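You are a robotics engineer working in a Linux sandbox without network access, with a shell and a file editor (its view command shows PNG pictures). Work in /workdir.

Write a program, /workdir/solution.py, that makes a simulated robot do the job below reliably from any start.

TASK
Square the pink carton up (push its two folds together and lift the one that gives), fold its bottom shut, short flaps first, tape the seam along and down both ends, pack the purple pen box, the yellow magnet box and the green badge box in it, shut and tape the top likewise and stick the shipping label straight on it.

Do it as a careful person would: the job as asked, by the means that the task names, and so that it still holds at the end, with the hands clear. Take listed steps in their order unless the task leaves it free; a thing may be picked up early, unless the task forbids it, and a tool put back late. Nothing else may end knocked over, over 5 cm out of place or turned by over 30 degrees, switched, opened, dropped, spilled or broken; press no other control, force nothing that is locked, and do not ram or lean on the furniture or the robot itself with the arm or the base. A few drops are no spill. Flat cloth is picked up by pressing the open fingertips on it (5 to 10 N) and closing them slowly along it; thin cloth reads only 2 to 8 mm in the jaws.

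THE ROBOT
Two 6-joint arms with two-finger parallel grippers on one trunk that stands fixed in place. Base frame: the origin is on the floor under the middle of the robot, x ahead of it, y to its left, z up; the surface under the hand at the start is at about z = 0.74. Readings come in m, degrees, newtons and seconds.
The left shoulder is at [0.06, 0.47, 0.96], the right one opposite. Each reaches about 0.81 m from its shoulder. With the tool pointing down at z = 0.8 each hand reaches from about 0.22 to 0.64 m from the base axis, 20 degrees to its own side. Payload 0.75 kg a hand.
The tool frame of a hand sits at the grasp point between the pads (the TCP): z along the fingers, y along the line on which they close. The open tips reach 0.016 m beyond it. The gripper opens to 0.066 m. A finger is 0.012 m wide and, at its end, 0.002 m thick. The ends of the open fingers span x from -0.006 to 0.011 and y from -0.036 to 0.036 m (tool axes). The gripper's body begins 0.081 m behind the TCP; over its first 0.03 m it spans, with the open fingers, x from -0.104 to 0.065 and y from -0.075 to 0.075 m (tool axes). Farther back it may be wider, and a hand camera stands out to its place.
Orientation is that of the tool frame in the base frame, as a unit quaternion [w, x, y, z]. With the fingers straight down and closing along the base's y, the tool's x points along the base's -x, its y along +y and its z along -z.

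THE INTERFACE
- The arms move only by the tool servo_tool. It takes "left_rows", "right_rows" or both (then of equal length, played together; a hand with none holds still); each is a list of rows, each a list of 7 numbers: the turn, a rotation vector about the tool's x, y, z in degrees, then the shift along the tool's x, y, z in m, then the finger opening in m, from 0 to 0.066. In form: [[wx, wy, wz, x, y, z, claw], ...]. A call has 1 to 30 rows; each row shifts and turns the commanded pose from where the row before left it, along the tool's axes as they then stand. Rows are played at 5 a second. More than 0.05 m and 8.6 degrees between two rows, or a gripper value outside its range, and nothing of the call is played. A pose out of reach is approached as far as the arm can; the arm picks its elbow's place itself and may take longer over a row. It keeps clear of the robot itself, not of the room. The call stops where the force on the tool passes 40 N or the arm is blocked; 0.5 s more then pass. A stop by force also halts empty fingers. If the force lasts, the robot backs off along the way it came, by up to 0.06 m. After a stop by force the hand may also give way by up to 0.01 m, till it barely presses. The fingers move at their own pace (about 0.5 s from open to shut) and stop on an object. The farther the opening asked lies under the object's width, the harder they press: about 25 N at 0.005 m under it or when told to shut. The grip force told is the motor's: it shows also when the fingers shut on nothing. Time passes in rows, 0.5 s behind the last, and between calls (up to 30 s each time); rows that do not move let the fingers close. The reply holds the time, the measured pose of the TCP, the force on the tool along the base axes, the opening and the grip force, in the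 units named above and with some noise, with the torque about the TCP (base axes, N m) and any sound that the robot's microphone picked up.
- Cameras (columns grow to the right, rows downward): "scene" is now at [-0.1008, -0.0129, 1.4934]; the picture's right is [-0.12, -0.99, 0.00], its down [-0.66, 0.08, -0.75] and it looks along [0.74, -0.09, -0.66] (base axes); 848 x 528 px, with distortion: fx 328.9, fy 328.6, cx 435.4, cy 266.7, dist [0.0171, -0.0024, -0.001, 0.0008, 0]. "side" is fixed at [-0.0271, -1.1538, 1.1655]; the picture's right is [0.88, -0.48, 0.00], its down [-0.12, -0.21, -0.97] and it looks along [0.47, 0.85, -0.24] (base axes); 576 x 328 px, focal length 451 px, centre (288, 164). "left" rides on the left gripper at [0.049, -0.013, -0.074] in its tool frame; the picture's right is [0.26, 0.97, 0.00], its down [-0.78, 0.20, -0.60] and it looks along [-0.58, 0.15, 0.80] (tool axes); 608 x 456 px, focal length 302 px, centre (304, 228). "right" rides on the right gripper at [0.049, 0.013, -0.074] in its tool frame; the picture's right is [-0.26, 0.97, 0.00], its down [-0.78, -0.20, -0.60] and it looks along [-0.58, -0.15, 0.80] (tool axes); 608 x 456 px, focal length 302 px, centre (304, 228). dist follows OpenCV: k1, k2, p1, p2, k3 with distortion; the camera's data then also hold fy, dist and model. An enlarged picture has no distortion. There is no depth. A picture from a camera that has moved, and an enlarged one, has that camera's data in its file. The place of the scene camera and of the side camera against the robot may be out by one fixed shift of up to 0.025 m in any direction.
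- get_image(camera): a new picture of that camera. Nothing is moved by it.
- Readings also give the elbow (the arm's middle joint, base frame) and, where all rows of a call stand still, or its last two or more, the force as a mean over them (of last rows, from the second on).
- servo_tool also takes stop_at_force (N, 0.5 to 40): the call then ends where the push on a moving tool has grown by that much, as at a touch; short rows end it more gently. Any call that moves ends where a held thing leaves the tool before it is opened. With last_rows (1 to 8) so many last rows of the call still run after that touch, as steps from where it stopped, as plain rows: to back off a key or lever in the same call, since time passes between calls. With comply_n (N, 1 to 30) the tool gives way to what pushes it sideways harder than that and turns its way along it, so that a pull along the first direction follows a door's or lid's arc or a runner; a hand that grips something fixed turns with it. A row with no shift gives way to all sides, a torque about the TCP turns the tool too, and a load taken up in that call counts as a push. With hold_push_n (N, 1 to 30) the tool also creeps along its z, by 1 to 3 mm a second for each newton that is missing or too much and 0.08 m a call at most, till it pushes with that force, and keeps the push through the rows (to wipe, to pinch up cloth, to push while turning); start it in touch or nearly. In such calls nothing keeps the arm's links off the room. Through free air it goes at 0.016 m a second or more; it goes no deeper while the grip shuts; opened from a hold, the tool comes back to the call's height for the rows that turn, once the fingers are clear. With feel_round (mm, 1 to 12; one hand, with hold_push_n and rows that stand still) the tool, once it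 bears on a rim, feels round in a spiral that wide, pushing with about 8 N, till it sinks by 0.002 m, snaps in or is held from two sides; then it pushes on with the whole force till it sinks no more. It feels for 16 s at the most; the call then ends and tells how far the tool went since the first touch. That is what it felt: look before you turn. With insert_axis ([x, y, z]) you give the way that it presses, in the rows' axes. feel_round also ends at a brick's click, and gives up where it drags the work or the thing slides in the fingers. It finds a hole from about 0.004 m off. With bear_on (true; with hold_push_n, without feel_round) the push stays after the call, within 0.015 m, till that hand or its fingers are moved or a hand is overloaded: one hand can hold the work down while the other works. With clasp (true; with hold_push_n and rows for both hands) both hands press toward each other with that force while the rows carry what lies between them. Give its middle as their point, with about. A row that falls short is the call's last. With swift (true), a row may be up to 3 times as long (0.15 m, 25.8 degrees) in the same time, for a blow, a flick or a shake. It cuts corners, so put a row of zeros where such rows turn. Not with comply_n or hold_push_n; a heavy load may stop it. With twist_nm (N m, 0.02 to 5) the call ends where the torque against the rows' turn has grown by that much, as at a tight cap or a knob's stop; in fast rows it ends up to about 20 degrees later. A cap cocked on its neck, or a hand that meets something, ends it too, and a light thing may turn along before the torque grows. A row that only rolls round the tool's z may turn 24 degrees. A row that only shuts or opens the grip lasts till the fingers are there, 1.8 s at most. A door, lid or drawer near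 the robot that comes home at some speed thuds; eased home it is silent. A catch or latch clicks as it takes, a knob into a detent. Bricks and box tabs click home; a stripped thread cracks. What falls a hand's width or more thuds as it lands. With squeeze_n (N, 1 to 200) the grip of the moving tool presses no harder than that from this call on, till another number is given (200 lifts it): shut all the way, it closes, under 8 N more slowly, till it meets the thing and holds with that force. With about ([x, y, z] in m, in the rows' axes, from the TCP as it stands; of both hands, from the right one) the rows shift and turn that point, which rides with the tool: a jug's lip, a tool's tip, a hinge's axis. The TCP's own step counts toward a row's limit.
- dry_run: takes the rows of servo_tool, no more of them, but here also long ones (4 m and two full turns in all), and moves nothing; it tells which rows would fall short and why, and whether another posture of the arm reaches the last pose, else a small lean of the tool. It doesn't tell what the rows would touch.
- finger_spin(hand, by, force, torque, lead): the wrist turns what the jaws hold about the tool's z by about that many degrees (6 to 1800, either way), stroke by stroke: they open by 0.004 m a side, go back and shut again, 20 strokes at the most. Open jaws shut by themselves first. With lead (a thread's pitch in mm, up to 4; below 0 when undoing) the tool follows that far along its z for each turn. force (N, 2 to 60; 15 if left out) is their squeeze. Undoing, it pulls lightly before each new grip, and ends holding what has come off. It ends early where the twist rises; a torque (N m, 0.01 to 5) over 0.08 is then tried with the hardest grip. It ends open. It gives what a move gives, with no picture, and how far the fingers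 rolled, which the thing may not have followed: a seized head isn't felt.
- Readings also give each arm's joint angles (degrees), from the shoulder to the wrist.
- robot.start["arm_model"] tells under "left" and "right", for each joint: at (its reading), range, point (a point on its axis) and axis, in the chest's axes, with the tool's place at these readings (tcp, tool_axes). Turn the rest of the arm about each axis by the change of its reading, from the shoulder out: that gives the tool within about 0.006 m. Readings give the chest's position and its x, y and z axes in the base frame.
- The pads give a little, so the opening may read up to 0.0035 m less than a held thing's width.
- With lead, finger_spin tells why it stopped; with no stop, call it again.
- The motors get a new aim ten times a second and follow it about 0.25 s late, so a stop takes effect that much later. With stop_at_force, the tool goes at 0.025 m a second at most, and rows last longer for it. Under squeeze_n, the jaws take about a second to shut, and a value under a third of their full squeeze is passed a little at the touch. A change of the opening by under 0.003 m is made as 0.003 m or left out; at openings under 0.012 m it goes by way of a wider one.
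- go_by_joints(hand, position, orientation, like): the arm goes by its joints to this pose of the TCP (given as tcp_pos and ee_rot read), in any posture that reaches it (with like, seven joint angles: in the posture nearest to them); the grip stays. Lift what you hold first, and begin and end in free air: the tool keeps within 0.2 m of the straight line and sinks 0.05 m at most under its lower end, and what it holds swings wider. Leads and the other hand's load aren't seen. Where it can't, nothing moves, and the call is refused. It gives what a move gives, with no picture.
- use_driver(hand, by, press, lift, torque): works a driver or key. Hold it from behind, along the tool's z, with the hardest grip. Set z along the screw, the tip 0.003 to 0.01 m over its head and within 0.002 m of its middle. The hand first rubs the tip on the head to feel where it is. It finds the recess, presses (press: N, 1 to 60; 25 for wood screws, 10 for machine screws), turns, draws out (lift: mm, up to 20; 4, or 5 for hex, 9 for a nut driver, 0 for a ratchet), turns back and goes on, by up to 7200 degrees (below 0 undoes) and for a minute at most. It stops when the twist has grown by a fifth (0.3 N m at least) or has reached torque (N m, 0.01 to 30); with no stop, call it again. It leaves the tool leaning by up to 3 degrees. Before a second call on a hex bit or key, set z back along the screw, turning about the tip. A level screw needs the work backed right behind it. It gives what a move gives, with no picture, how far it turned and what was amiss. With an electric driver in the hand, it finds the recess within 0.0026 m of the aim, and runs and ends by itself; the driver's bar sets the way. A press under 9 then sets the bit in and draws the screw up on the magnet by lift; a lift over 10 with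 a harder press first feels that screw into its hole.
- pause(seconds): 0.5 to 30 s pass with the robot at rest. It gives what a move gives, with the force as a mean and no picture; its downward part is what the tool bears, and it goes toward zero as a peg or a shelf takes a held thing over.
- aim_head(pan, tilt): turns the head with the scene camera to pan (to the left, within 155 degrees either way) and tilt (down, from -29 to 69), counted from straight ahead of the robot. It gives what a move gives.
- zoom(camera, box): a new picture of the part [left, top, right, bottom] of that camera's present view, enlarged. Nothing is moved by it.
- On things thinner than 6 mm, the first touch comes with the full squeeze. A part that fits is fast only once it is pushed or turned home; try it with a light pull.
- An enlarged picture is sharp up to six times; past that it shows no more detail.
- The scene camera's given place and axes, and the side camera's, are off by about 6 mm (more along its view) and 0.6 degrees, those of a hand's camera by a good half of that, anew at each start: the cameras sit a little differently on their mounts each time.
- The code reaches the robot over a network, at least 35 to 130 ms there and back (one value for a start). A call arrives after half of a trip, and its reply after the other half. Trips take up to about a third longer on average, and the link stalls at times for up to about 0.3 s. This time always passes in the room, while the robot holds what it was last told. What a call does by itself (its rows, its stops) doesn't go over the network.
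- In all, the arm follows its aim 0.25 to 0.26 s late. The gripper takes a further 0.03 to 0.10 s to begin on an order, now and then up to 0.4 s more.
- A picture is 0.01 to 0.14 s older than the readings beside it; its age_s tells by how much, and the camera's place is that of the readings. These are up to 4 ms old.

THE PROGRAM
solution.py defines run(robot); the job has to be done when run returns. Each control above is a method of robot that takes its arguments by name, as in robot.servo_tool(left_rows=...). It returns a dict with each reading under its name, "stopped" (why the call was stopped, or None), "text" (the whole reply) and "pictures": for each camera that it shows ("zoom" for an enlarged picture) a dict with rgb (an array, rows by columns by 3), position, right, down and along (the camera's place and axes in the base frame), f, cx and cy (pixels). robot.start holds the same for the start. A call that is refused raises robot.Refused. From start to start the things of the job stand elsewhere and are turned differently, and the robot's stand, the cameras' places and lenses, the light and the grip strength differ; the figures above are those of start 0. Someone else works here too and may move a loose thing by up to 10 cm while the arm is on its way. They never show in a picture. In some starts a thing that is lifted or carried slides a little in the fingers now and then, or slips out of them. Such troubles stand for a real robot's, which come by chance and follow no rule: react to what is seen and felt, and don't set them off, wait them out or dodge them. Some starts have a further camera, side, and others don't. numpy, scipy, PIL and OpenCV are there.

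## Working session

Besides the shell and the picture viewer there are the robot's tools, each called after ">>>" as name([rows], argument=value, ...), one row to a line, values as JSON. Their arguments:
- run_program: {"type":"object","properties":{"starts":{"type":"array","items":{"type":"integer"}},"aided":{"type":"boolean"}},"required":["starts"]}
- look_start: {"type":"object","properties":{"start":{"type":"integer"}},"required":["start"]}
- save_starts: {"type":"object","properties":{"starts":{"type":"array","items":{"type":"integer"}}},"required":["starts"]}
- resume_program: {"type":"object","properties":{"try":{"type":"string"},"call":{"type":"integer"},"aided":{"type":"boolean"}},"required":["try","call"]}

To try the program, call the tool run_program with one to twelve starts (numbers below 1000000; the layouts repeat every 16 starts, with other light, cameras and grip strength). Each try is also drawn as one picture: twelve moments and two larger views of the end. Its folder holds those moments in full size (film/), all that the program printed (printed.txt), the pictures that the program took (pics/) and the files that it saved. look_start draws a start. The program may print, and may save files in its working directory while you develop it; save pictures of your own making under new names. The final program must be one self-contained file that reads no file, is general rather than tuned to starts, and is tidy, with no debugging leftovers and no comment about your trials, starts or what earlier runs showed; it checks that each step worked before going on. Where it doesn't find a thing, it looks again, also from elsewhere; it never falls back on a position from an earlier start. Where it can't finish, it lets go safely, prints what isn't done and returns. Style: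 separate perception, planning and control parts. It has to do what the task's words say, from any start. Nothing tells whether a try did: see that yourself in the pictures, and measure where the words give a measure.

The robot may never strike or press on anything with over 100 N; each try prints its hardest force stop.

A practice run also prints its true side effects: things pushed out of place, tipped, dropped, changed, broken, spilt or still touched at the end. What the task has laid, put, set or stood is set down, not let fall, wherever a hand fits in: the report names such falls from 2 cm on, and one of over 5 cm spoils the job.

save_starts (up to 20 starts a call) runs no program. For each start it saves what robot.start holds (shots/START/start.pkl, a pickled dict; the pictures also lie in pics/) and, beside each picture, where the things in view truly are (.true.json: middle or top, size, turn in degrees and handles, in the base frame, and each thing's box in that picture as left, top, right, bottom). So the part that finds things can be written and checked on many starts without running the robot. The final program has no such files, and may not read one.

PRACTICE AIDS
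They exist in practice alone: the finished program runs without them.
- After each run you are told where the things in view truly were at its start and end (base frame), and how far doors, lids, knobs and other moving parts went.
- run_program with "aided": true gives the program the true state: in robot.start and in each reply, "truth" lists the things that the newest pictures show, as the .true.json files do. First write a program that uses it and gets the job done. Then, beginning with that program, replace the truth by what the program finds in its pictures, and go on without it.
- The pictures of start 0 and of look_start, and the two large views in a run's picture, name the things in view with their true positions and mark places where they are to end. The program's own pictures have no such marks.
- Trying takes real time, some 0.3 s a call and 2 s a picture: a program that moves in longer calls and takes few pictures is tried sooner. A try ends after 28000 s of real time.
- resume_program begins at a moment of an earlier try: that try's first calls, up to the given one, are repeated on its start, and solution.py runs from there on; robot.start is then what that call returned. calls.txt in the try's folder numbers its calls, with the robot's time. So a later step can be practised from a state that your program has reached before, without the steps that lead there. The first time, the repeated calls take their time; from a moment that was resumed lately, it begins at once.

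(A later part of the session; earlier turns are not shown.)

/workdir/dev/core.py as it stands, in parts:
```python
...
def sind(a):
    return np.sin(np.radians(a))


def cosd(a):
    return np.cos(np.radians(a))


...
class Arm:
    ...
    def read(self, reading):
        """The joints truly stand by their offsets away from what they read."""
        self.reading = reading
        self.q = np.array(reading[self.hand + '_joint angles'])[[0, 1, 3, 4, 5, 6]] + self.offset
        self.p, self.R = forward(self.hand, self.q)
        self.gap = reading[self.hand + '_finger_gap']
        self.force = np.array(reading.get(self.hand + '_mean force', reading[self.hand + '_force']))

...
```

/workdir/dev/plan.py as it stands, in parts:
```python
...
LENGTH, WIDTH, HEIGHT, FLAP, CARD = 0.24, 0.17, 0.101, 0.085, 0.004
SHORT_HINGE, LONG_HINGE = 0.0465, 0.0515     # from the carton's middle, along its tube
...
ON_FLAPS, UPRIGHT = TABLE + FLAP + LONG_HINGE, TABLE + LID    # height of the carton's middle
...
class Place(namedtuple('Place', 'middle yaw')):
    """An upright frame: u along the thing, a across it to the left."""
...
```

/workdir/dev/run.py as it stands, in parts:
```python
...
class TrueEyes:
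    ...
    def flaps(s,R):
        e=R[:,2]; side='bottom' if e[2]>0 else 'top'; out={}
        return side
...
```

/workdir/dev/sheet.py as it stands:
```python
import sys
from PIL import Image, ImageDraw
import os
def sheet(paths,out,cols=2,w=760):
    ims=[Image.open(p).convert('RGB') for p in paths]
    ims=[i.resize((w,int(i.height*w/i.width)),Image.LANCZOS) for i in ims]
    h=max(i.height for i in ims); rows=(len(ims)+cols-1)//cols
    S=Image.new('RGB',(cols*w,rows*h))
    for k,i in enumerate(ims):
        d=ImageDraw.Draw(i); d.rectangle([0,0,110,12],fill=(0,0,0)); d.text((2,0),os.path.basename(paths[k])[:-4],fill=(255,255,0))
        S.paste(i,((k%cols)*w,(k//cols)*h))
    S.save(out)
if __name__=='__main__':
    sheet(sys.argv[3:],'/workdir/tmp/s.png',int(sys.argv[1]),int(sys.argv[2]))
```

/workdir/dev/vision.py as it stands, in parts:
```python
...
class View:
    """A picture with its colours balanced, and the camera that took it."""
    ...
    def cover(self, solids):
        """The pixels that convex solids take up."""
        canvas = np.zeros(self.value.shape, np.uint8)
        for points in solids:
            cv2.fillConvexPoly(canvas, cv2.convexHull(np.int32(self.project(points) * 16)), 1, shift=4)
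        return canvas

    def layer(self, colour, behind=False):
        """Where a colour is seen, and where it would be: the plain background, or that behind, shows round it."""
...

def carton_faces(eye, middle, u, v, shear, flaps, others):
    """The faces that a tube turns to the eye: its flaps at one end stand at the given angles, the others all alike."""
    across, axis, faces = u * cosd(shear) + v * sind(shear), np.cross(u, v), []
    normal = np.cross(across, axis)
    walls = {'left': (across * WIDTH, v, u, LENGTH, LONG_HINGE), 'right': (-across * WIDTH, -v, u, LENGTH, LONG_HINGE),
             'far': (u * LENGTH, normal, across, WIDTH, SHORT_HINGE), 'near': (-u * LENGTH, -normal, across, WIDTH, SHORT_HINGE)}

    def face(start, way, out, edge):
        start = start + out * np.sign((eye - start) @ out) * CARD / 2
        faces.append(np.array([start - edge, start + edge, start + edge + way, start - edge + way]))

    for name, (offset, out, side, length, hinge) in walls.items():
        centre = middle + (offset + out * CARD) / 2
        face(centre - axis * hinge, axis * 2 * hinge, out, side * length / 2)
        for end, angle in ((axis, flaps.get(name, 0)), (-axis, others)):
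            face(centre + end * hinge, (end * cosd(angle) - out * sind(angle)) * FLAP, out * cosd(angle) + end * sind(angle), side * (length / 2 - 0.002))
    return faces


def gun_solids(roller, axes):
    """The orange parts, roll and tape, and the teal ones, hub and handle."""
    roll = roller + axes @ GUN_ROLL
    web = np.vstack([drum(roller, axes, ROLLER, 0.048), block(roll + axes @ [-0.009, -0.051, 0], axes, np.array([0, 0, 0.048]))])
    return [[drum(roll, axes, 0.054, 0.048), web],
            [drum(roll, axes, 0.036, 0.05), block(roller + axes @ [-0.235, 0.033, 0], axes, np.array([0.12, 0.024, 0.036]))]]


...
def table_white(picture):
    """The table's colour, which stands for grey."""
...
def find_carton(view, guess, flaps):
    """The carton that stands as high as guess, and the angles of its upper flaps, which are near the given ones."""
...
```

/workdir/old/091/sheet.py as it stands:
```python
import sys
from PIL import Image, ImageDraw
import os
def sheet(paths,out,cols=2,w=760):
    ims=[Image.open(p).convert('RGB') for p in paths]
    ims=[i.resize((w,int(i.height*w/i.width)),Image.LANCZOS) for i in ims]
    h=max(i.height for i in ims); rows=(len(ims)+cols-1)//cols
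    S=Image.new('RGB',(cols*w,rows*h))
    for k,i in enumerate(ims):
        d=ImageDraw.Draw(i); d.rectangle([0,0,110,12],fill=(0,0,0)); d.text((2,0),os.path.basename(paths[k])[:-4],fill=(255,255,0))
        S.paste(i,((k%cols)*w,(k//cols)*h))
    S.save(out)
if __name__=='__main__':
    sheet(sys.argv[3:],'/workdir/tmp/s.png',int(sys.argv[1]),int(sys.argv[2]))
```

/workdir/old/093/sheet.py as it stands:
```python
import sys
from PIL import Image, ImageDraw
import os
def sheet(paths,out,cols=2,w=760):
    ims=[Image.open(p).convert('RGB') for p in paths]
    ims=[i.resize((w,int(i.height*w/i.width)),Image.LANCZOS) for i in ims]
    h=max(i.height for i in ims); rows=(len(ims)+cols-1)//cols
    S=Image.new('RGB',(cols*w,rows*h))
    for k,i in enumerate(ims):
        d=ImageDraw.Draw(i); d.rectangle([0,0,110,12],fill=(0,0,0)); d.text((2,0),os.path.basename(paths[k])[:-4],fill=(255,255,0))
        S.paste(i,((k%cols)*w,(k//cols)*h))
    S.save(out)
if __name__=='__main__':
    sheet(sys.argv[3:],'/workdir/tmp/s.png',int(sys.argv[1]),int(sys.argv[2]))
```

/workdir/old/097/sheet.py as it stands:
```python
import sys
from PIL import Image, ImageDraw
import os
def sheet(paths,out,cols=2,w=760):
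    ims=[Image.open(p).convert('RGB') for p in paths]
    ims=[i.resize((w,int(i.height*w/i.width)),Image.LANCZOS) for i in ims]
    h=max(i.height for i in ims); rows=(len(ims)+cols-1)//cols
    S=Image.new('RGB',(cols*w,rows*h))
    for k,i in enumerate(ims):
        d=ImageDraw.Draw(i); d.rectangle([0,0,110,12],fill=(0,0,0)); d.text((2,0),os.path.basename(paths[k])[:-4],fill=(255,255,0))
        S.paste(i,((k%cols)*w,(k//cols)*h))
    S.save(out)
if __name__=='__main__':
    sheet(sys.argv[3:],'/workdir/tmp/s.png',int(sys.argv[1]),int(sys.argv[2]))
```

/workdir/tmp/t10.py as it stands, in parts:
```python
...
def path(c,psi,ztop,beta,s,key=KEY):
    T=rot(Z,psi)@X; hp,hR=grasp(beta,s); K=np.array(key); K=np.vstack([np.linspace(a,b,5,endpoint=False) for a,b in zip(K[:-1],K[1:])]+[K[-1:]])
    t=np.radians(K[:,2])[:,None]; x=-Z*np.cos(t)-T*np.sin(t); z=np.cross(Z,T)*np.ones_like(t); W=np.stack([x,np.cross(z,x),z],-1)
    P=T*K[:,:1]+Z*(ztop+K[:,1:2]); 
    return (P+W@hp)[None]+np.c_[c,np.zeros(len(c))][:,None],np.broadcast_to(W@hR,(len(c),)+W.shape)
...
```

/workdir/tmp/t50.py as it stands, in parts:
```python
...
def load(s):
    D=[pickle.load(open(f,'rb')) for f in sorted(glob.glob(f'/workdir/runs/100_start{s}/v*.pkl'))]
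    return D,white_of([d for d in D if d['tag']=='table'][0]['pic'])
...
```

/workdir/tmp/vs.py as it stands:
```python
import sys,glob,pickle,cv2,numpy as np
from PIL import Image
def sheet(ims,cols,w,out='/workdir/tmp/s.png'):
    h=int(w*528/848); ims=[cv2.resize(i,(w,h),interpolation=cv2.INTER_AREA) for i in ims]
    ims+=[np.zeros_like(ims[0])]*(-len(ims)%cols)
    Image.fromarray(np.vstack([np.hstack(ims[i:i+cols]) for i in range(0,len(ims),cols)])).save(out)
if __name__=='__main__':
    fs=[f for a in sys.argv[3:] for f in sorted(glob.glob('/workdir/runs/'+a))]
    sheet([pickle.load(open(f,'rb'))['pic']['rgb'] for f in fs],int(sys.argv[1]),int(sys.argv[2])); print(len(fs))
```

View /workdir/tmp/s.png

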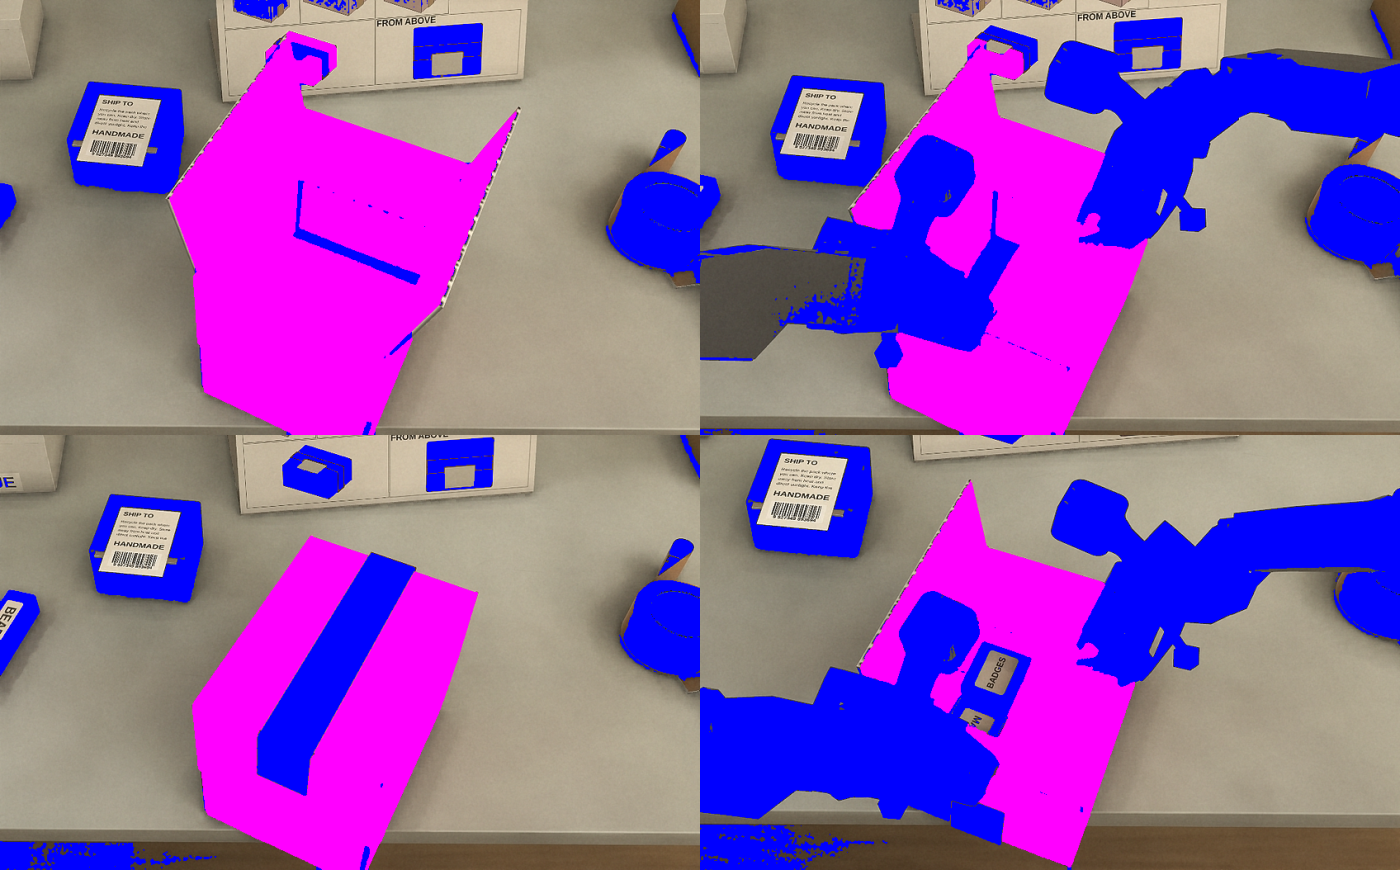

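```bash
cd /workdir/tmp; cat > t60.py <<'EOF'
import sys,glob,pickle,time; sys.path.insert(0,'/workdir/dev')
from vision import *
from vs import sheet
D=[pickle.load(open(f,'rb')) for f in sorted(glob.glob('/workdir/runs/089_start2/v*.pkl'))]
flat=[d for d in D if d['tag']=='flat'][0]; white=table_white(flat['pic']); C=[d for d in D if d['tag']=='carton']; ims=[]
for k,F in ((3,[-18,-18,90,90]),(6,[90]*4)):
    v=View(C[k]['pic'],white); m,kn=v.layer('pink'); im=C[k]['pic']['rgb'].copy()
    Q,A=find_carton(v,Place(np.array([.4,-.1,ON_FLAPS]),-23),dict(zip(('left','right','near','far'),F)))
    c=v.cover(carton_faces(v.position,Q.middle,Q.u,Q.a,90,A,0))>0
    im[m&~c]=(255,0,0); im[c&~m&kn]=(0,255,0); ims.append(im)
sheet(ims,2,800)
EOF
python3 t60.py
```

```text
   carton [0.044, 0.044, 0.045, 0.076, 0.186, 0.077, 0.187] shear 86.5
   carton [0.062, 0.061, 0.062, 0.063, 0.364, 0.061, 0.376] shear 88.9
```

View /workdir/tmp/s.png

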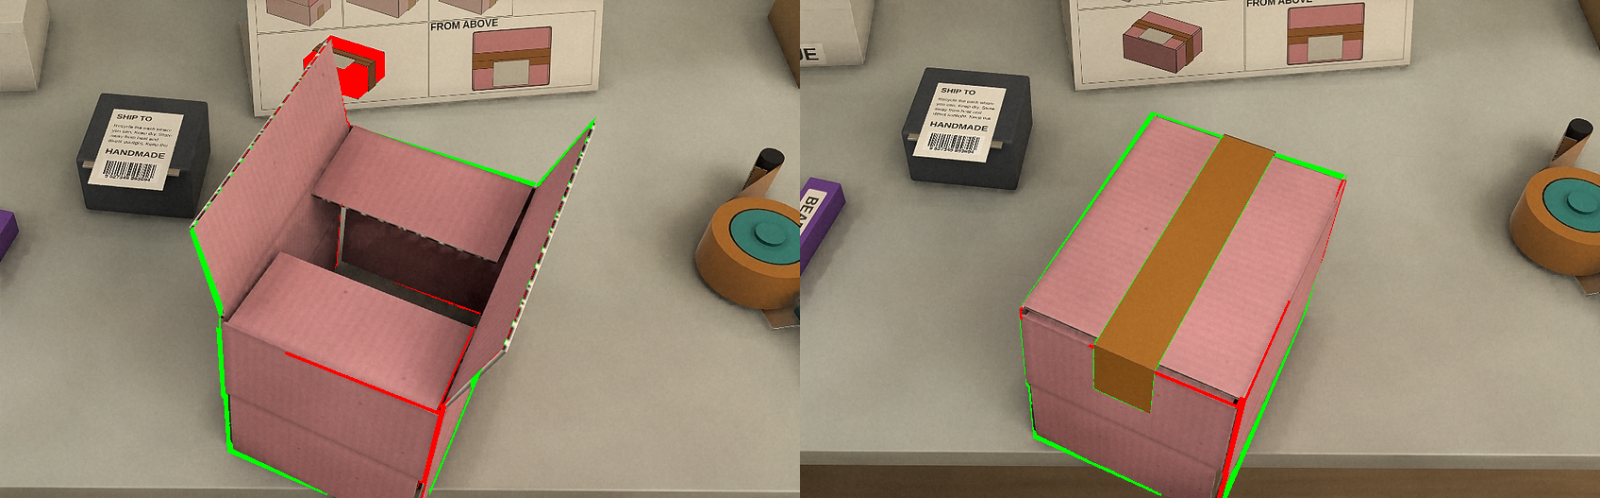

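```bash
cd /workdir; python3 - <<'EOF'
s=open('dev/vision.py').read()
old=s[s.index("def carton_faces"):s.index("def gun_solids")]
s=s.replace(old,'''def carton_solids(eye, middle, u, v, shear, flaps, others):
    """A tube and its flaps' faces toward the eye: those at one end stand at the given angles, the others all alike."""
    across, axis, body, faces = u * cosd(shear) + v * sind(shear), np.cross(u, v), [], []
    normal = np.cross(across, axis)
    walls = {'left': (across * WIDTH, v, u, LENGTH, LONG_HINGE), 'right': (-across * WIDTH, -v, u, LENGTH, LONG_HINGE),
             'far': (u * LENGTH, normal, across, WIDTH, SHORT_HINGE), 'near': (-u * LENGTH, -normal, across, WIDTH, SHORT_HINGE)}
    for name, (offset, out, side, length, hinge) in walls.items():
        for end, angle in ((axis, flaps.get(name, 0)), (-axis, others)):
            crease, outside = middle + (offset + out * CARD) / 2 + end * hinge, out * cosd(angle) + end * sind(angle)
            body += [crease + (out * CARD + side * length * s) / 2 for s in (-1, 1)]
            start = crease + outside * np.sign((eye - crease) @ outside) * CARD / 2
            faces.append(np.array([start + side * s * (length - CARD) / 2 + (end * cosd(angle) - out * sind(angle)) * r
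                                   for s in (-1, 1) for r in (-CARD / 2, FLAP)]))
    return [np.array(body)] + faces


''').replace("carton_faces(","carton_solids(")
open('dev/vision.py','w').write(s)
EOF
cd tmp; sed -i 's/carton_faces/carton_solids/g' t58.py t60.py; python3 t58.py 089_start2 | grep carton | cut -c1-40| tr '\n' ' '; cd ..; ls runs/089_start2 | grep -v "^v"; tail -12 runs/089_start2/calls.txt | cut -c1-200; grep -n "left the tool" -r runs/*/printed.txt runs/*/log.txt 2>/dev/null | cut -c1-250; python3 - <<'EOF'
import pickle,glob,numpy as np
for f in sorted(glob.glob('/workdir/runs/089_start2/v*.pkl'))[-4:]:
    d=pickle.load(open(f,'rb')); print(f[-16:],[(t['centre'],t['yaw'],t['handles'],t['size']) for n,t in d['truth'].items() if 'gun' in n])
EOF
python3 dev/sheet.py 2 800 $(ls runs/089_start2/film/* | tail -2) $(ls runs/084_start15/film/* | tail -2)
```

```text
   carton [0.006] shear 91.5    carton [0.021] shear 91.3    carton [0.026] shear 89.2    carton [0.035] shear 86.1    carton [0.044, 0.043, 0.229, 0.043, 0    carton [0.032] shear 90.0    carton [0.053, 0.053, 0.053, 0.054, 0    carton [0.01] shear 90.0    carton [0.012] shear 90.0    carton [0.012] shear 90.0    carton [0.012] shear 90.0    carton [0.014] shear 90.0    carton [0.019] shear 90.0    carton [0.026] shear 90.0    carton [0.029] shear 90.0    carton [0.069, 0.07, 0.069, 0.067, 0.    carton [0.034] shear 90.0    carton [0.059, 0.061, 0.24, 0.061, 0. calls.txt
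clear_table.pkl
film
film.png
overbend.pkl
pack.pkl
pics
place_flat.pkl
printed.txt
return_gun.pkl
return_gun2.pkl
shut_long.pkl
shut_long2.pkl
shut_short.pkl
shut_short2.pkl
solution.py
spread_flaps.pkl
square.pkl
stand_up.pkl
stick_label.pkl
survey.pkl
take_gun.pkl
take_gun2.pkl
take_label.pkl
tape_far_end.pkl
tape_far_end2.pkl
tape_near_end.pkl
tape_near_end2.pkl
tape_top.pkl
tape_top2.pkl
to_side.pkl
to_side2.pkl
to_work.pkl
to_work2.pkl
turn_over.pkl
405 825.0 s servo_tool
406 827.4 s servo_tool
407 828.8 s servo_tool
408 830.8 s servo_tool
409 832.6 s servo_tool
410 836.4 s go_by_joints
411 837.6 s servo_tool
412 840.0 s servo_tool
413 841.2 s servo_tool
414 842.6 s servo_tool
415 844.4 s go_by_joints
416 844.5 s zoom
runs/084_start15/printed.txt:2:   STOP stopped in row 13 (right hand): the held thing left the tool; the commanded pose is now the measured one
runs/089_start2/printed.txt:212:   STOP stopped in row 26 (right hand): the held thing left the tool; the commanded pose is now the measured one
runs/091_start12/log.txt:6:   STOP stopped in row 14 (left hand): the held thing left the tool; the commanded pose is now the measured one
runs/091_start12/log.txt:160:   STOP stopped in row 6 (left hand): the held thing left the tool; the commanded pose is now the measured one
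/v387_carton.pkl []
2/v393_label.pkl []
2/v399_label.pkl []
rt2/v416_end.pkl []
```

View /workdir/tmp/s.png

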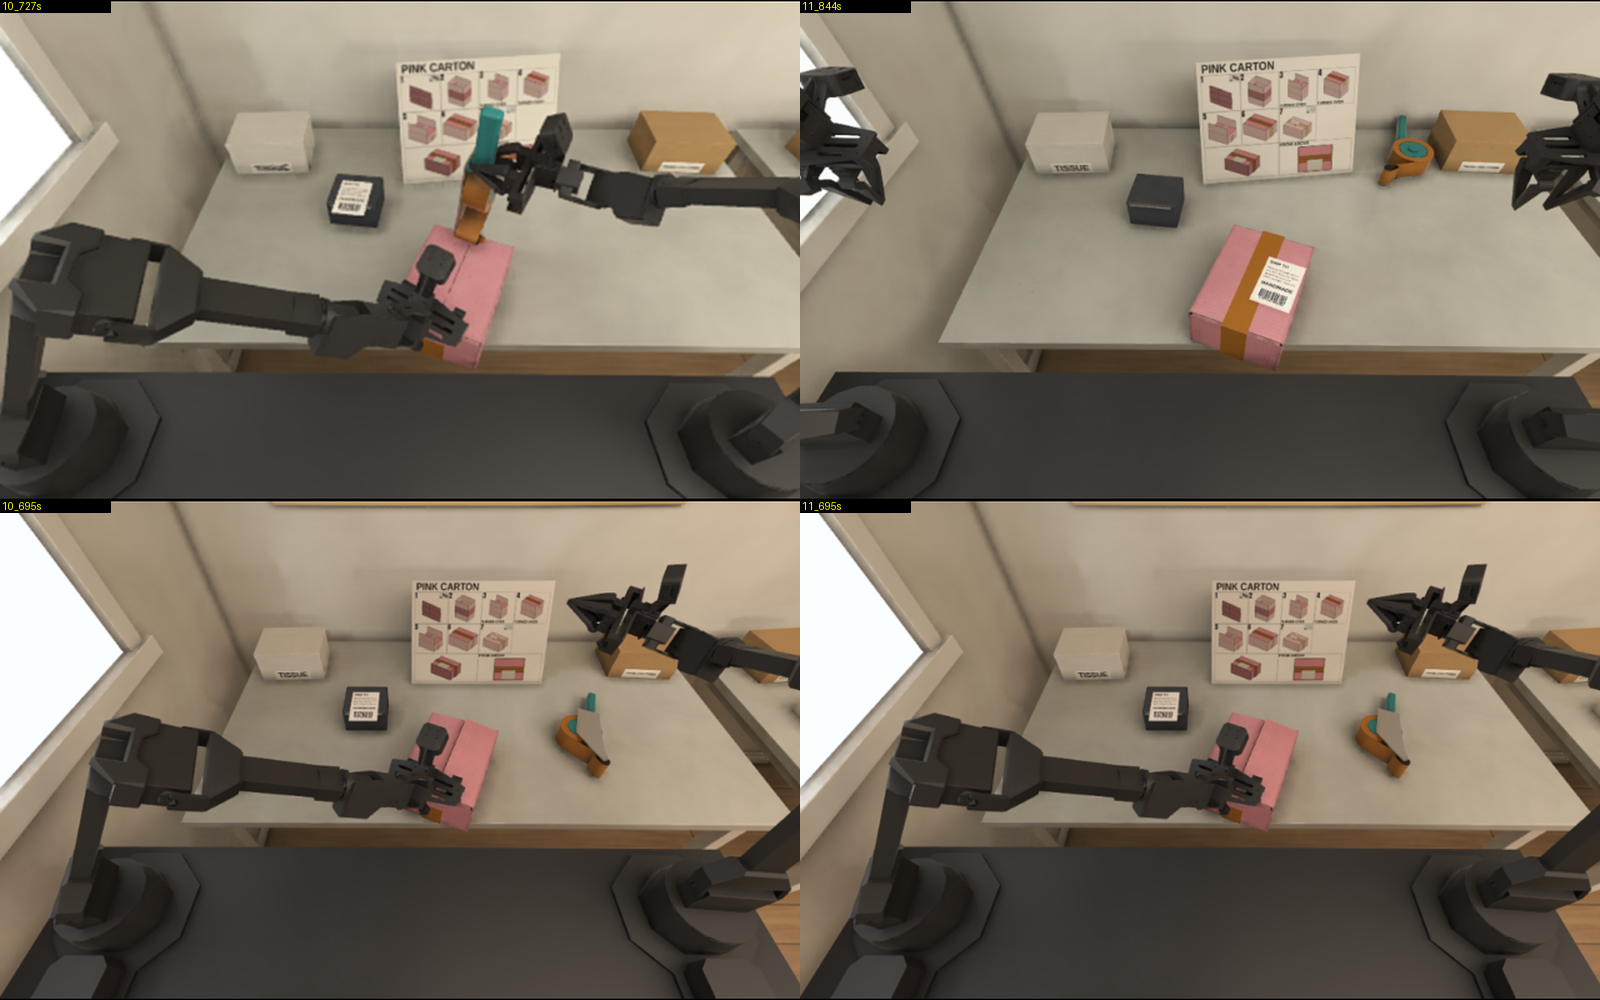

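```bash
cd /workdir
grep -h "pinch" runs/089_start2/printed.txt runs/094_start5/log.txt | grep gap | sed 's/err.*gap/gap/' | cut -c1-60; grep -h "grip " runs/089_start2/printed.txt | cut -c1-130; sed -n '/MARK take_gun call/,/MARK return_gun call/p' runs/089_start2/printed.txt | cut -c1-150; sed -n '/MARK to_work call/,/MARK shut_long call/p;/MARK to_work2/,/MARK shut_long2/p' runs/089_start2/printed.txt | cut -c1-150
```

```text
pinch    L [474  27 994] gap 3 q [ 37  33  65  37  58 -47]
pinch    R [ 302  -40 1000] gap 3 q [ 57  19  77  10  73 130
pinch    L [482  47 992] gap 4 q [ 35  35  60  35  66 -49]
pinch    R [281 -10 998] gap 3 q [ 64  18  79   1  64 141]
pinch    L [344 102 918] gap 3 q [ 59  12 109 -27  37  58]
pinch    R [296 -64 918] gap 3 q [53 26 82 16 74 68]
pinch    L [348 150 916] gap 4 q [ 50   4 121 -12  24  42]
pinch    R [278 -60 912] gap 6 q [54 20 94 21 60 64]
pinch    L [482  52 913] gap 4 q [ 37  38  66  28  58 -41]
pinch    R [291 -36 916] gap 4 q [ 60  19  95   5  48 126]
pinch    L [570 135 830] gap 0 q [ 44  47  95  54 -46  59]
pinch    L [ 291 -145  921] gap 3 q [ 86  57  61 -99  67  30
pinch    L [483  35 993] gap 4 q [ 38  30  70  34  51 -40]
pinch    R [ 317  -55 1001] gap 3 q [ 54  19  76  12  75 118
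grip     R [ 438 -542  766] err [-1  1  1] dq [-0.1 -0.1  0.2  0.6 -0.2 -0.8] F [0 0 3] gap 23 q [ -14   31  108 -171  -47  -32]
grip     R [ 443 -551  764] err [ 0  0 -1] dq [-0.   0.   0.1  0.1  0.3 -0.2] F [0 0 5] gap 23 q [ -15   32  106 -171  -48  -32]
MARK take_gun call 175 t 326.9
   NOTE ['heard: rip']
   NOTE ['heard: rip, rip']
   bear ('right',) -21
   bear ('right',) -8
   bear ('right',) 0
   NOTE ['heard: rip']
MARK tape_far_end call 183 t 346.3
   bear ('right',) -11
   bear ('right',) 0
   NOTE ['heard: rip, rip']
   bear ('right',) -7
   NOTE ['heard: rip']
   bear ('right',) 0
   NOTE ['heard: rip, rip']
   bear ('right',) -4
   bear ('right',) 0
MARK tape_top call 190 t 363.1
   NOTE ['heard: rip']
   NOTE ['heard: rip']
   NOTE ['heard: rip']
   NOTE ['heard: rip']
   NOTE ['heard: snap']
MARK tape_near_end call 201 t 383.5
laid     R [ 438 -541  767] err [-2  2  2] dq [ 0.4 -0.1 -0.  -0.3 -0.8 -0.2] F [1 2 8] gap 22 q [ -14   31  108 -172  -48  -31]
MARK return_gun call 207 t 405.9
MARK to_work call 147 t 262.5
carton C [ 390 -104  876] hd -25 e [0. 0. 1.] th 88 fb:-18 lb:94 rb:96
   room right 18
   room left 22
wedge    L [298 -20 913] err [ -1   8 -20] dq [-0.2  1.2  1.3  0.7  0.   0.5] F [ 0 -2  4] gap 14 q [ 74  24  96 -48  37  74]
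wedge    R [ 301 -244 1013] err [-1 -1 -2] dq [ 0.1 -0.   0.3  0.3 -0.4 -0.3] F [ 1  0 -1] gap 40 q [  20  -25  151  100   42 -122]
wedge C [ 351 -105  886] hd -33 e [-0.13  0.03  0.99] th 88 bb:-15 fb:-17 lb:135 rb:96
first    L [311 -15 917] err [ 12  12 -16] dq [-1.6  1.   1.1  0.1 -0.3  1.6] F [ 5 -3  6] gap 13 q [ 72  24  95 -48  37  75]
first    R [ 359 -130  948] err [ 3 -2  3] dq [-0.4  0.  -0.7 -0.9  1.1 -0.1] F [-1 -2 16] gap 40 q [ 45   6 110  15  38 -30]
carton C [368 -92 876] hd -27 e [ 0. -0.  1.] th 90 bb:-15 fb:91 ft:2 lb:127 rb:96
long     L [381 -49 941] err [ 1  3 -1] dq [-0.2 -0.3  0.4 -0.6 -0.   0. ] F [ 2 -1  8] gap 40 q [ 46  37  72  56  53 -86]
long     R [ 359 -128  948] err [3 0 3] dq [-0.1  0.1 -0.8 -0.9  0.7  0.1] F [ 1  0 16] gap 40 q [ 45   6 109  15  38 -30]
carton C [368 -90 876] hd -27 e [-0.  0.  1.] th 90 bb:91 fb:91 lb:96 rb:96
straddle L [292 -49 948] err [ 0 -1  3] dq [-0.1 -0.3 -0.1  0.3 -0.4  0.8] F [ 1  1 15] gap 66 q [ 75  23  93 -53  34  76]
straddle C [368 -91 876] hd -27 e [ 0. -0.  1.] th 90 bb:90 fb:91 ft:3 lb:97 rb:97
MARK shut_long call 166 t 306.4
MARK to_work2 call 326 t 646.8
carton C [ 391 -111  792] hd 155 e [ 0.  0. -1.] th 90 ft:-20 lt:96
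   room right 11
   room left 16
wedge    L [304 -25 836] err [  5  11 -15] dq [-0.9  0.9  1.   0.2 -0.2  1. ] F [ 2 -2  9] gap 14 q [ 73  34  96 -62  31  92]
wedge    R [ 302 -251  930] err [-2  1 -1] dq [ 0.1  0.4  0.2  0.1 -0.4  0.1] F [-1  2  2] gap 40 q [ 16  -5 157 -62 -54  26]
wedge C [ 371 -100  792] hd 157 e [ 0.  0. -1.] th 90 bb:90 bt:-14 fb:90 ft:-20 lb:90 lt:95 rb:90 rt:125
first    L [305 -25 836] err [  5  11 -15] dq [-1.   0.9  0.9  0.6 -0.2  0.8] F [ 2 -1  7] gap 14 q [ 73  34  96 -62  31  92]
first    R [ 358 -145  856] err [ 0 -9 -6] dq [-1.   0.3  0.5 -0.1 -0.6 -0.1] F [ 0 -4  8] gap 39 q [  43   15  118 -153  -24  136]
carton C [ 372 -100  792] hd 157 e [-0. -0. -1.] th 90 bb:90 bt:-14 fb:90 ft:91 lt:95 rb:90 rt:126
long     L [380 -58 857] err [ 0  1 -2] dq [-0.   0.1  0.1 -0.4 -0.   0.6] F [ 1  0 10] gap 40 q [ 47  44  77  66  42 -96]
long     R [ 358 -142  856] err [ 0 -6 -6] dq [-0.6  0.5  0.1 -0.7 -0.8  0.7] F [ 0 -3  9] gap 39 q [  43   15  118 -154  -24  137]
carton C [370 -99 792] hd 158 e [ 0. -0. -1.] th 90 bb:90 bt:90 fb:90 ft:90 lb:90 lt:95 rt:90
straddle L [290 -65 864] err [-1 -2  3] dq [-0.  -0.2 -0.2  0.4 -0.4  0.4] F [ 0  2 15] gap 66 q [ 77  35  90 -65  34  95]
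straddle C [370 -98 792] hd 158 e [ 0. -0. -1.] th 90 bb:90 bt:89 fb:90 ft:90 lb:90 lt:95 rb:90 rt:90
MARK shut_long2 call 345 t 694.5
```

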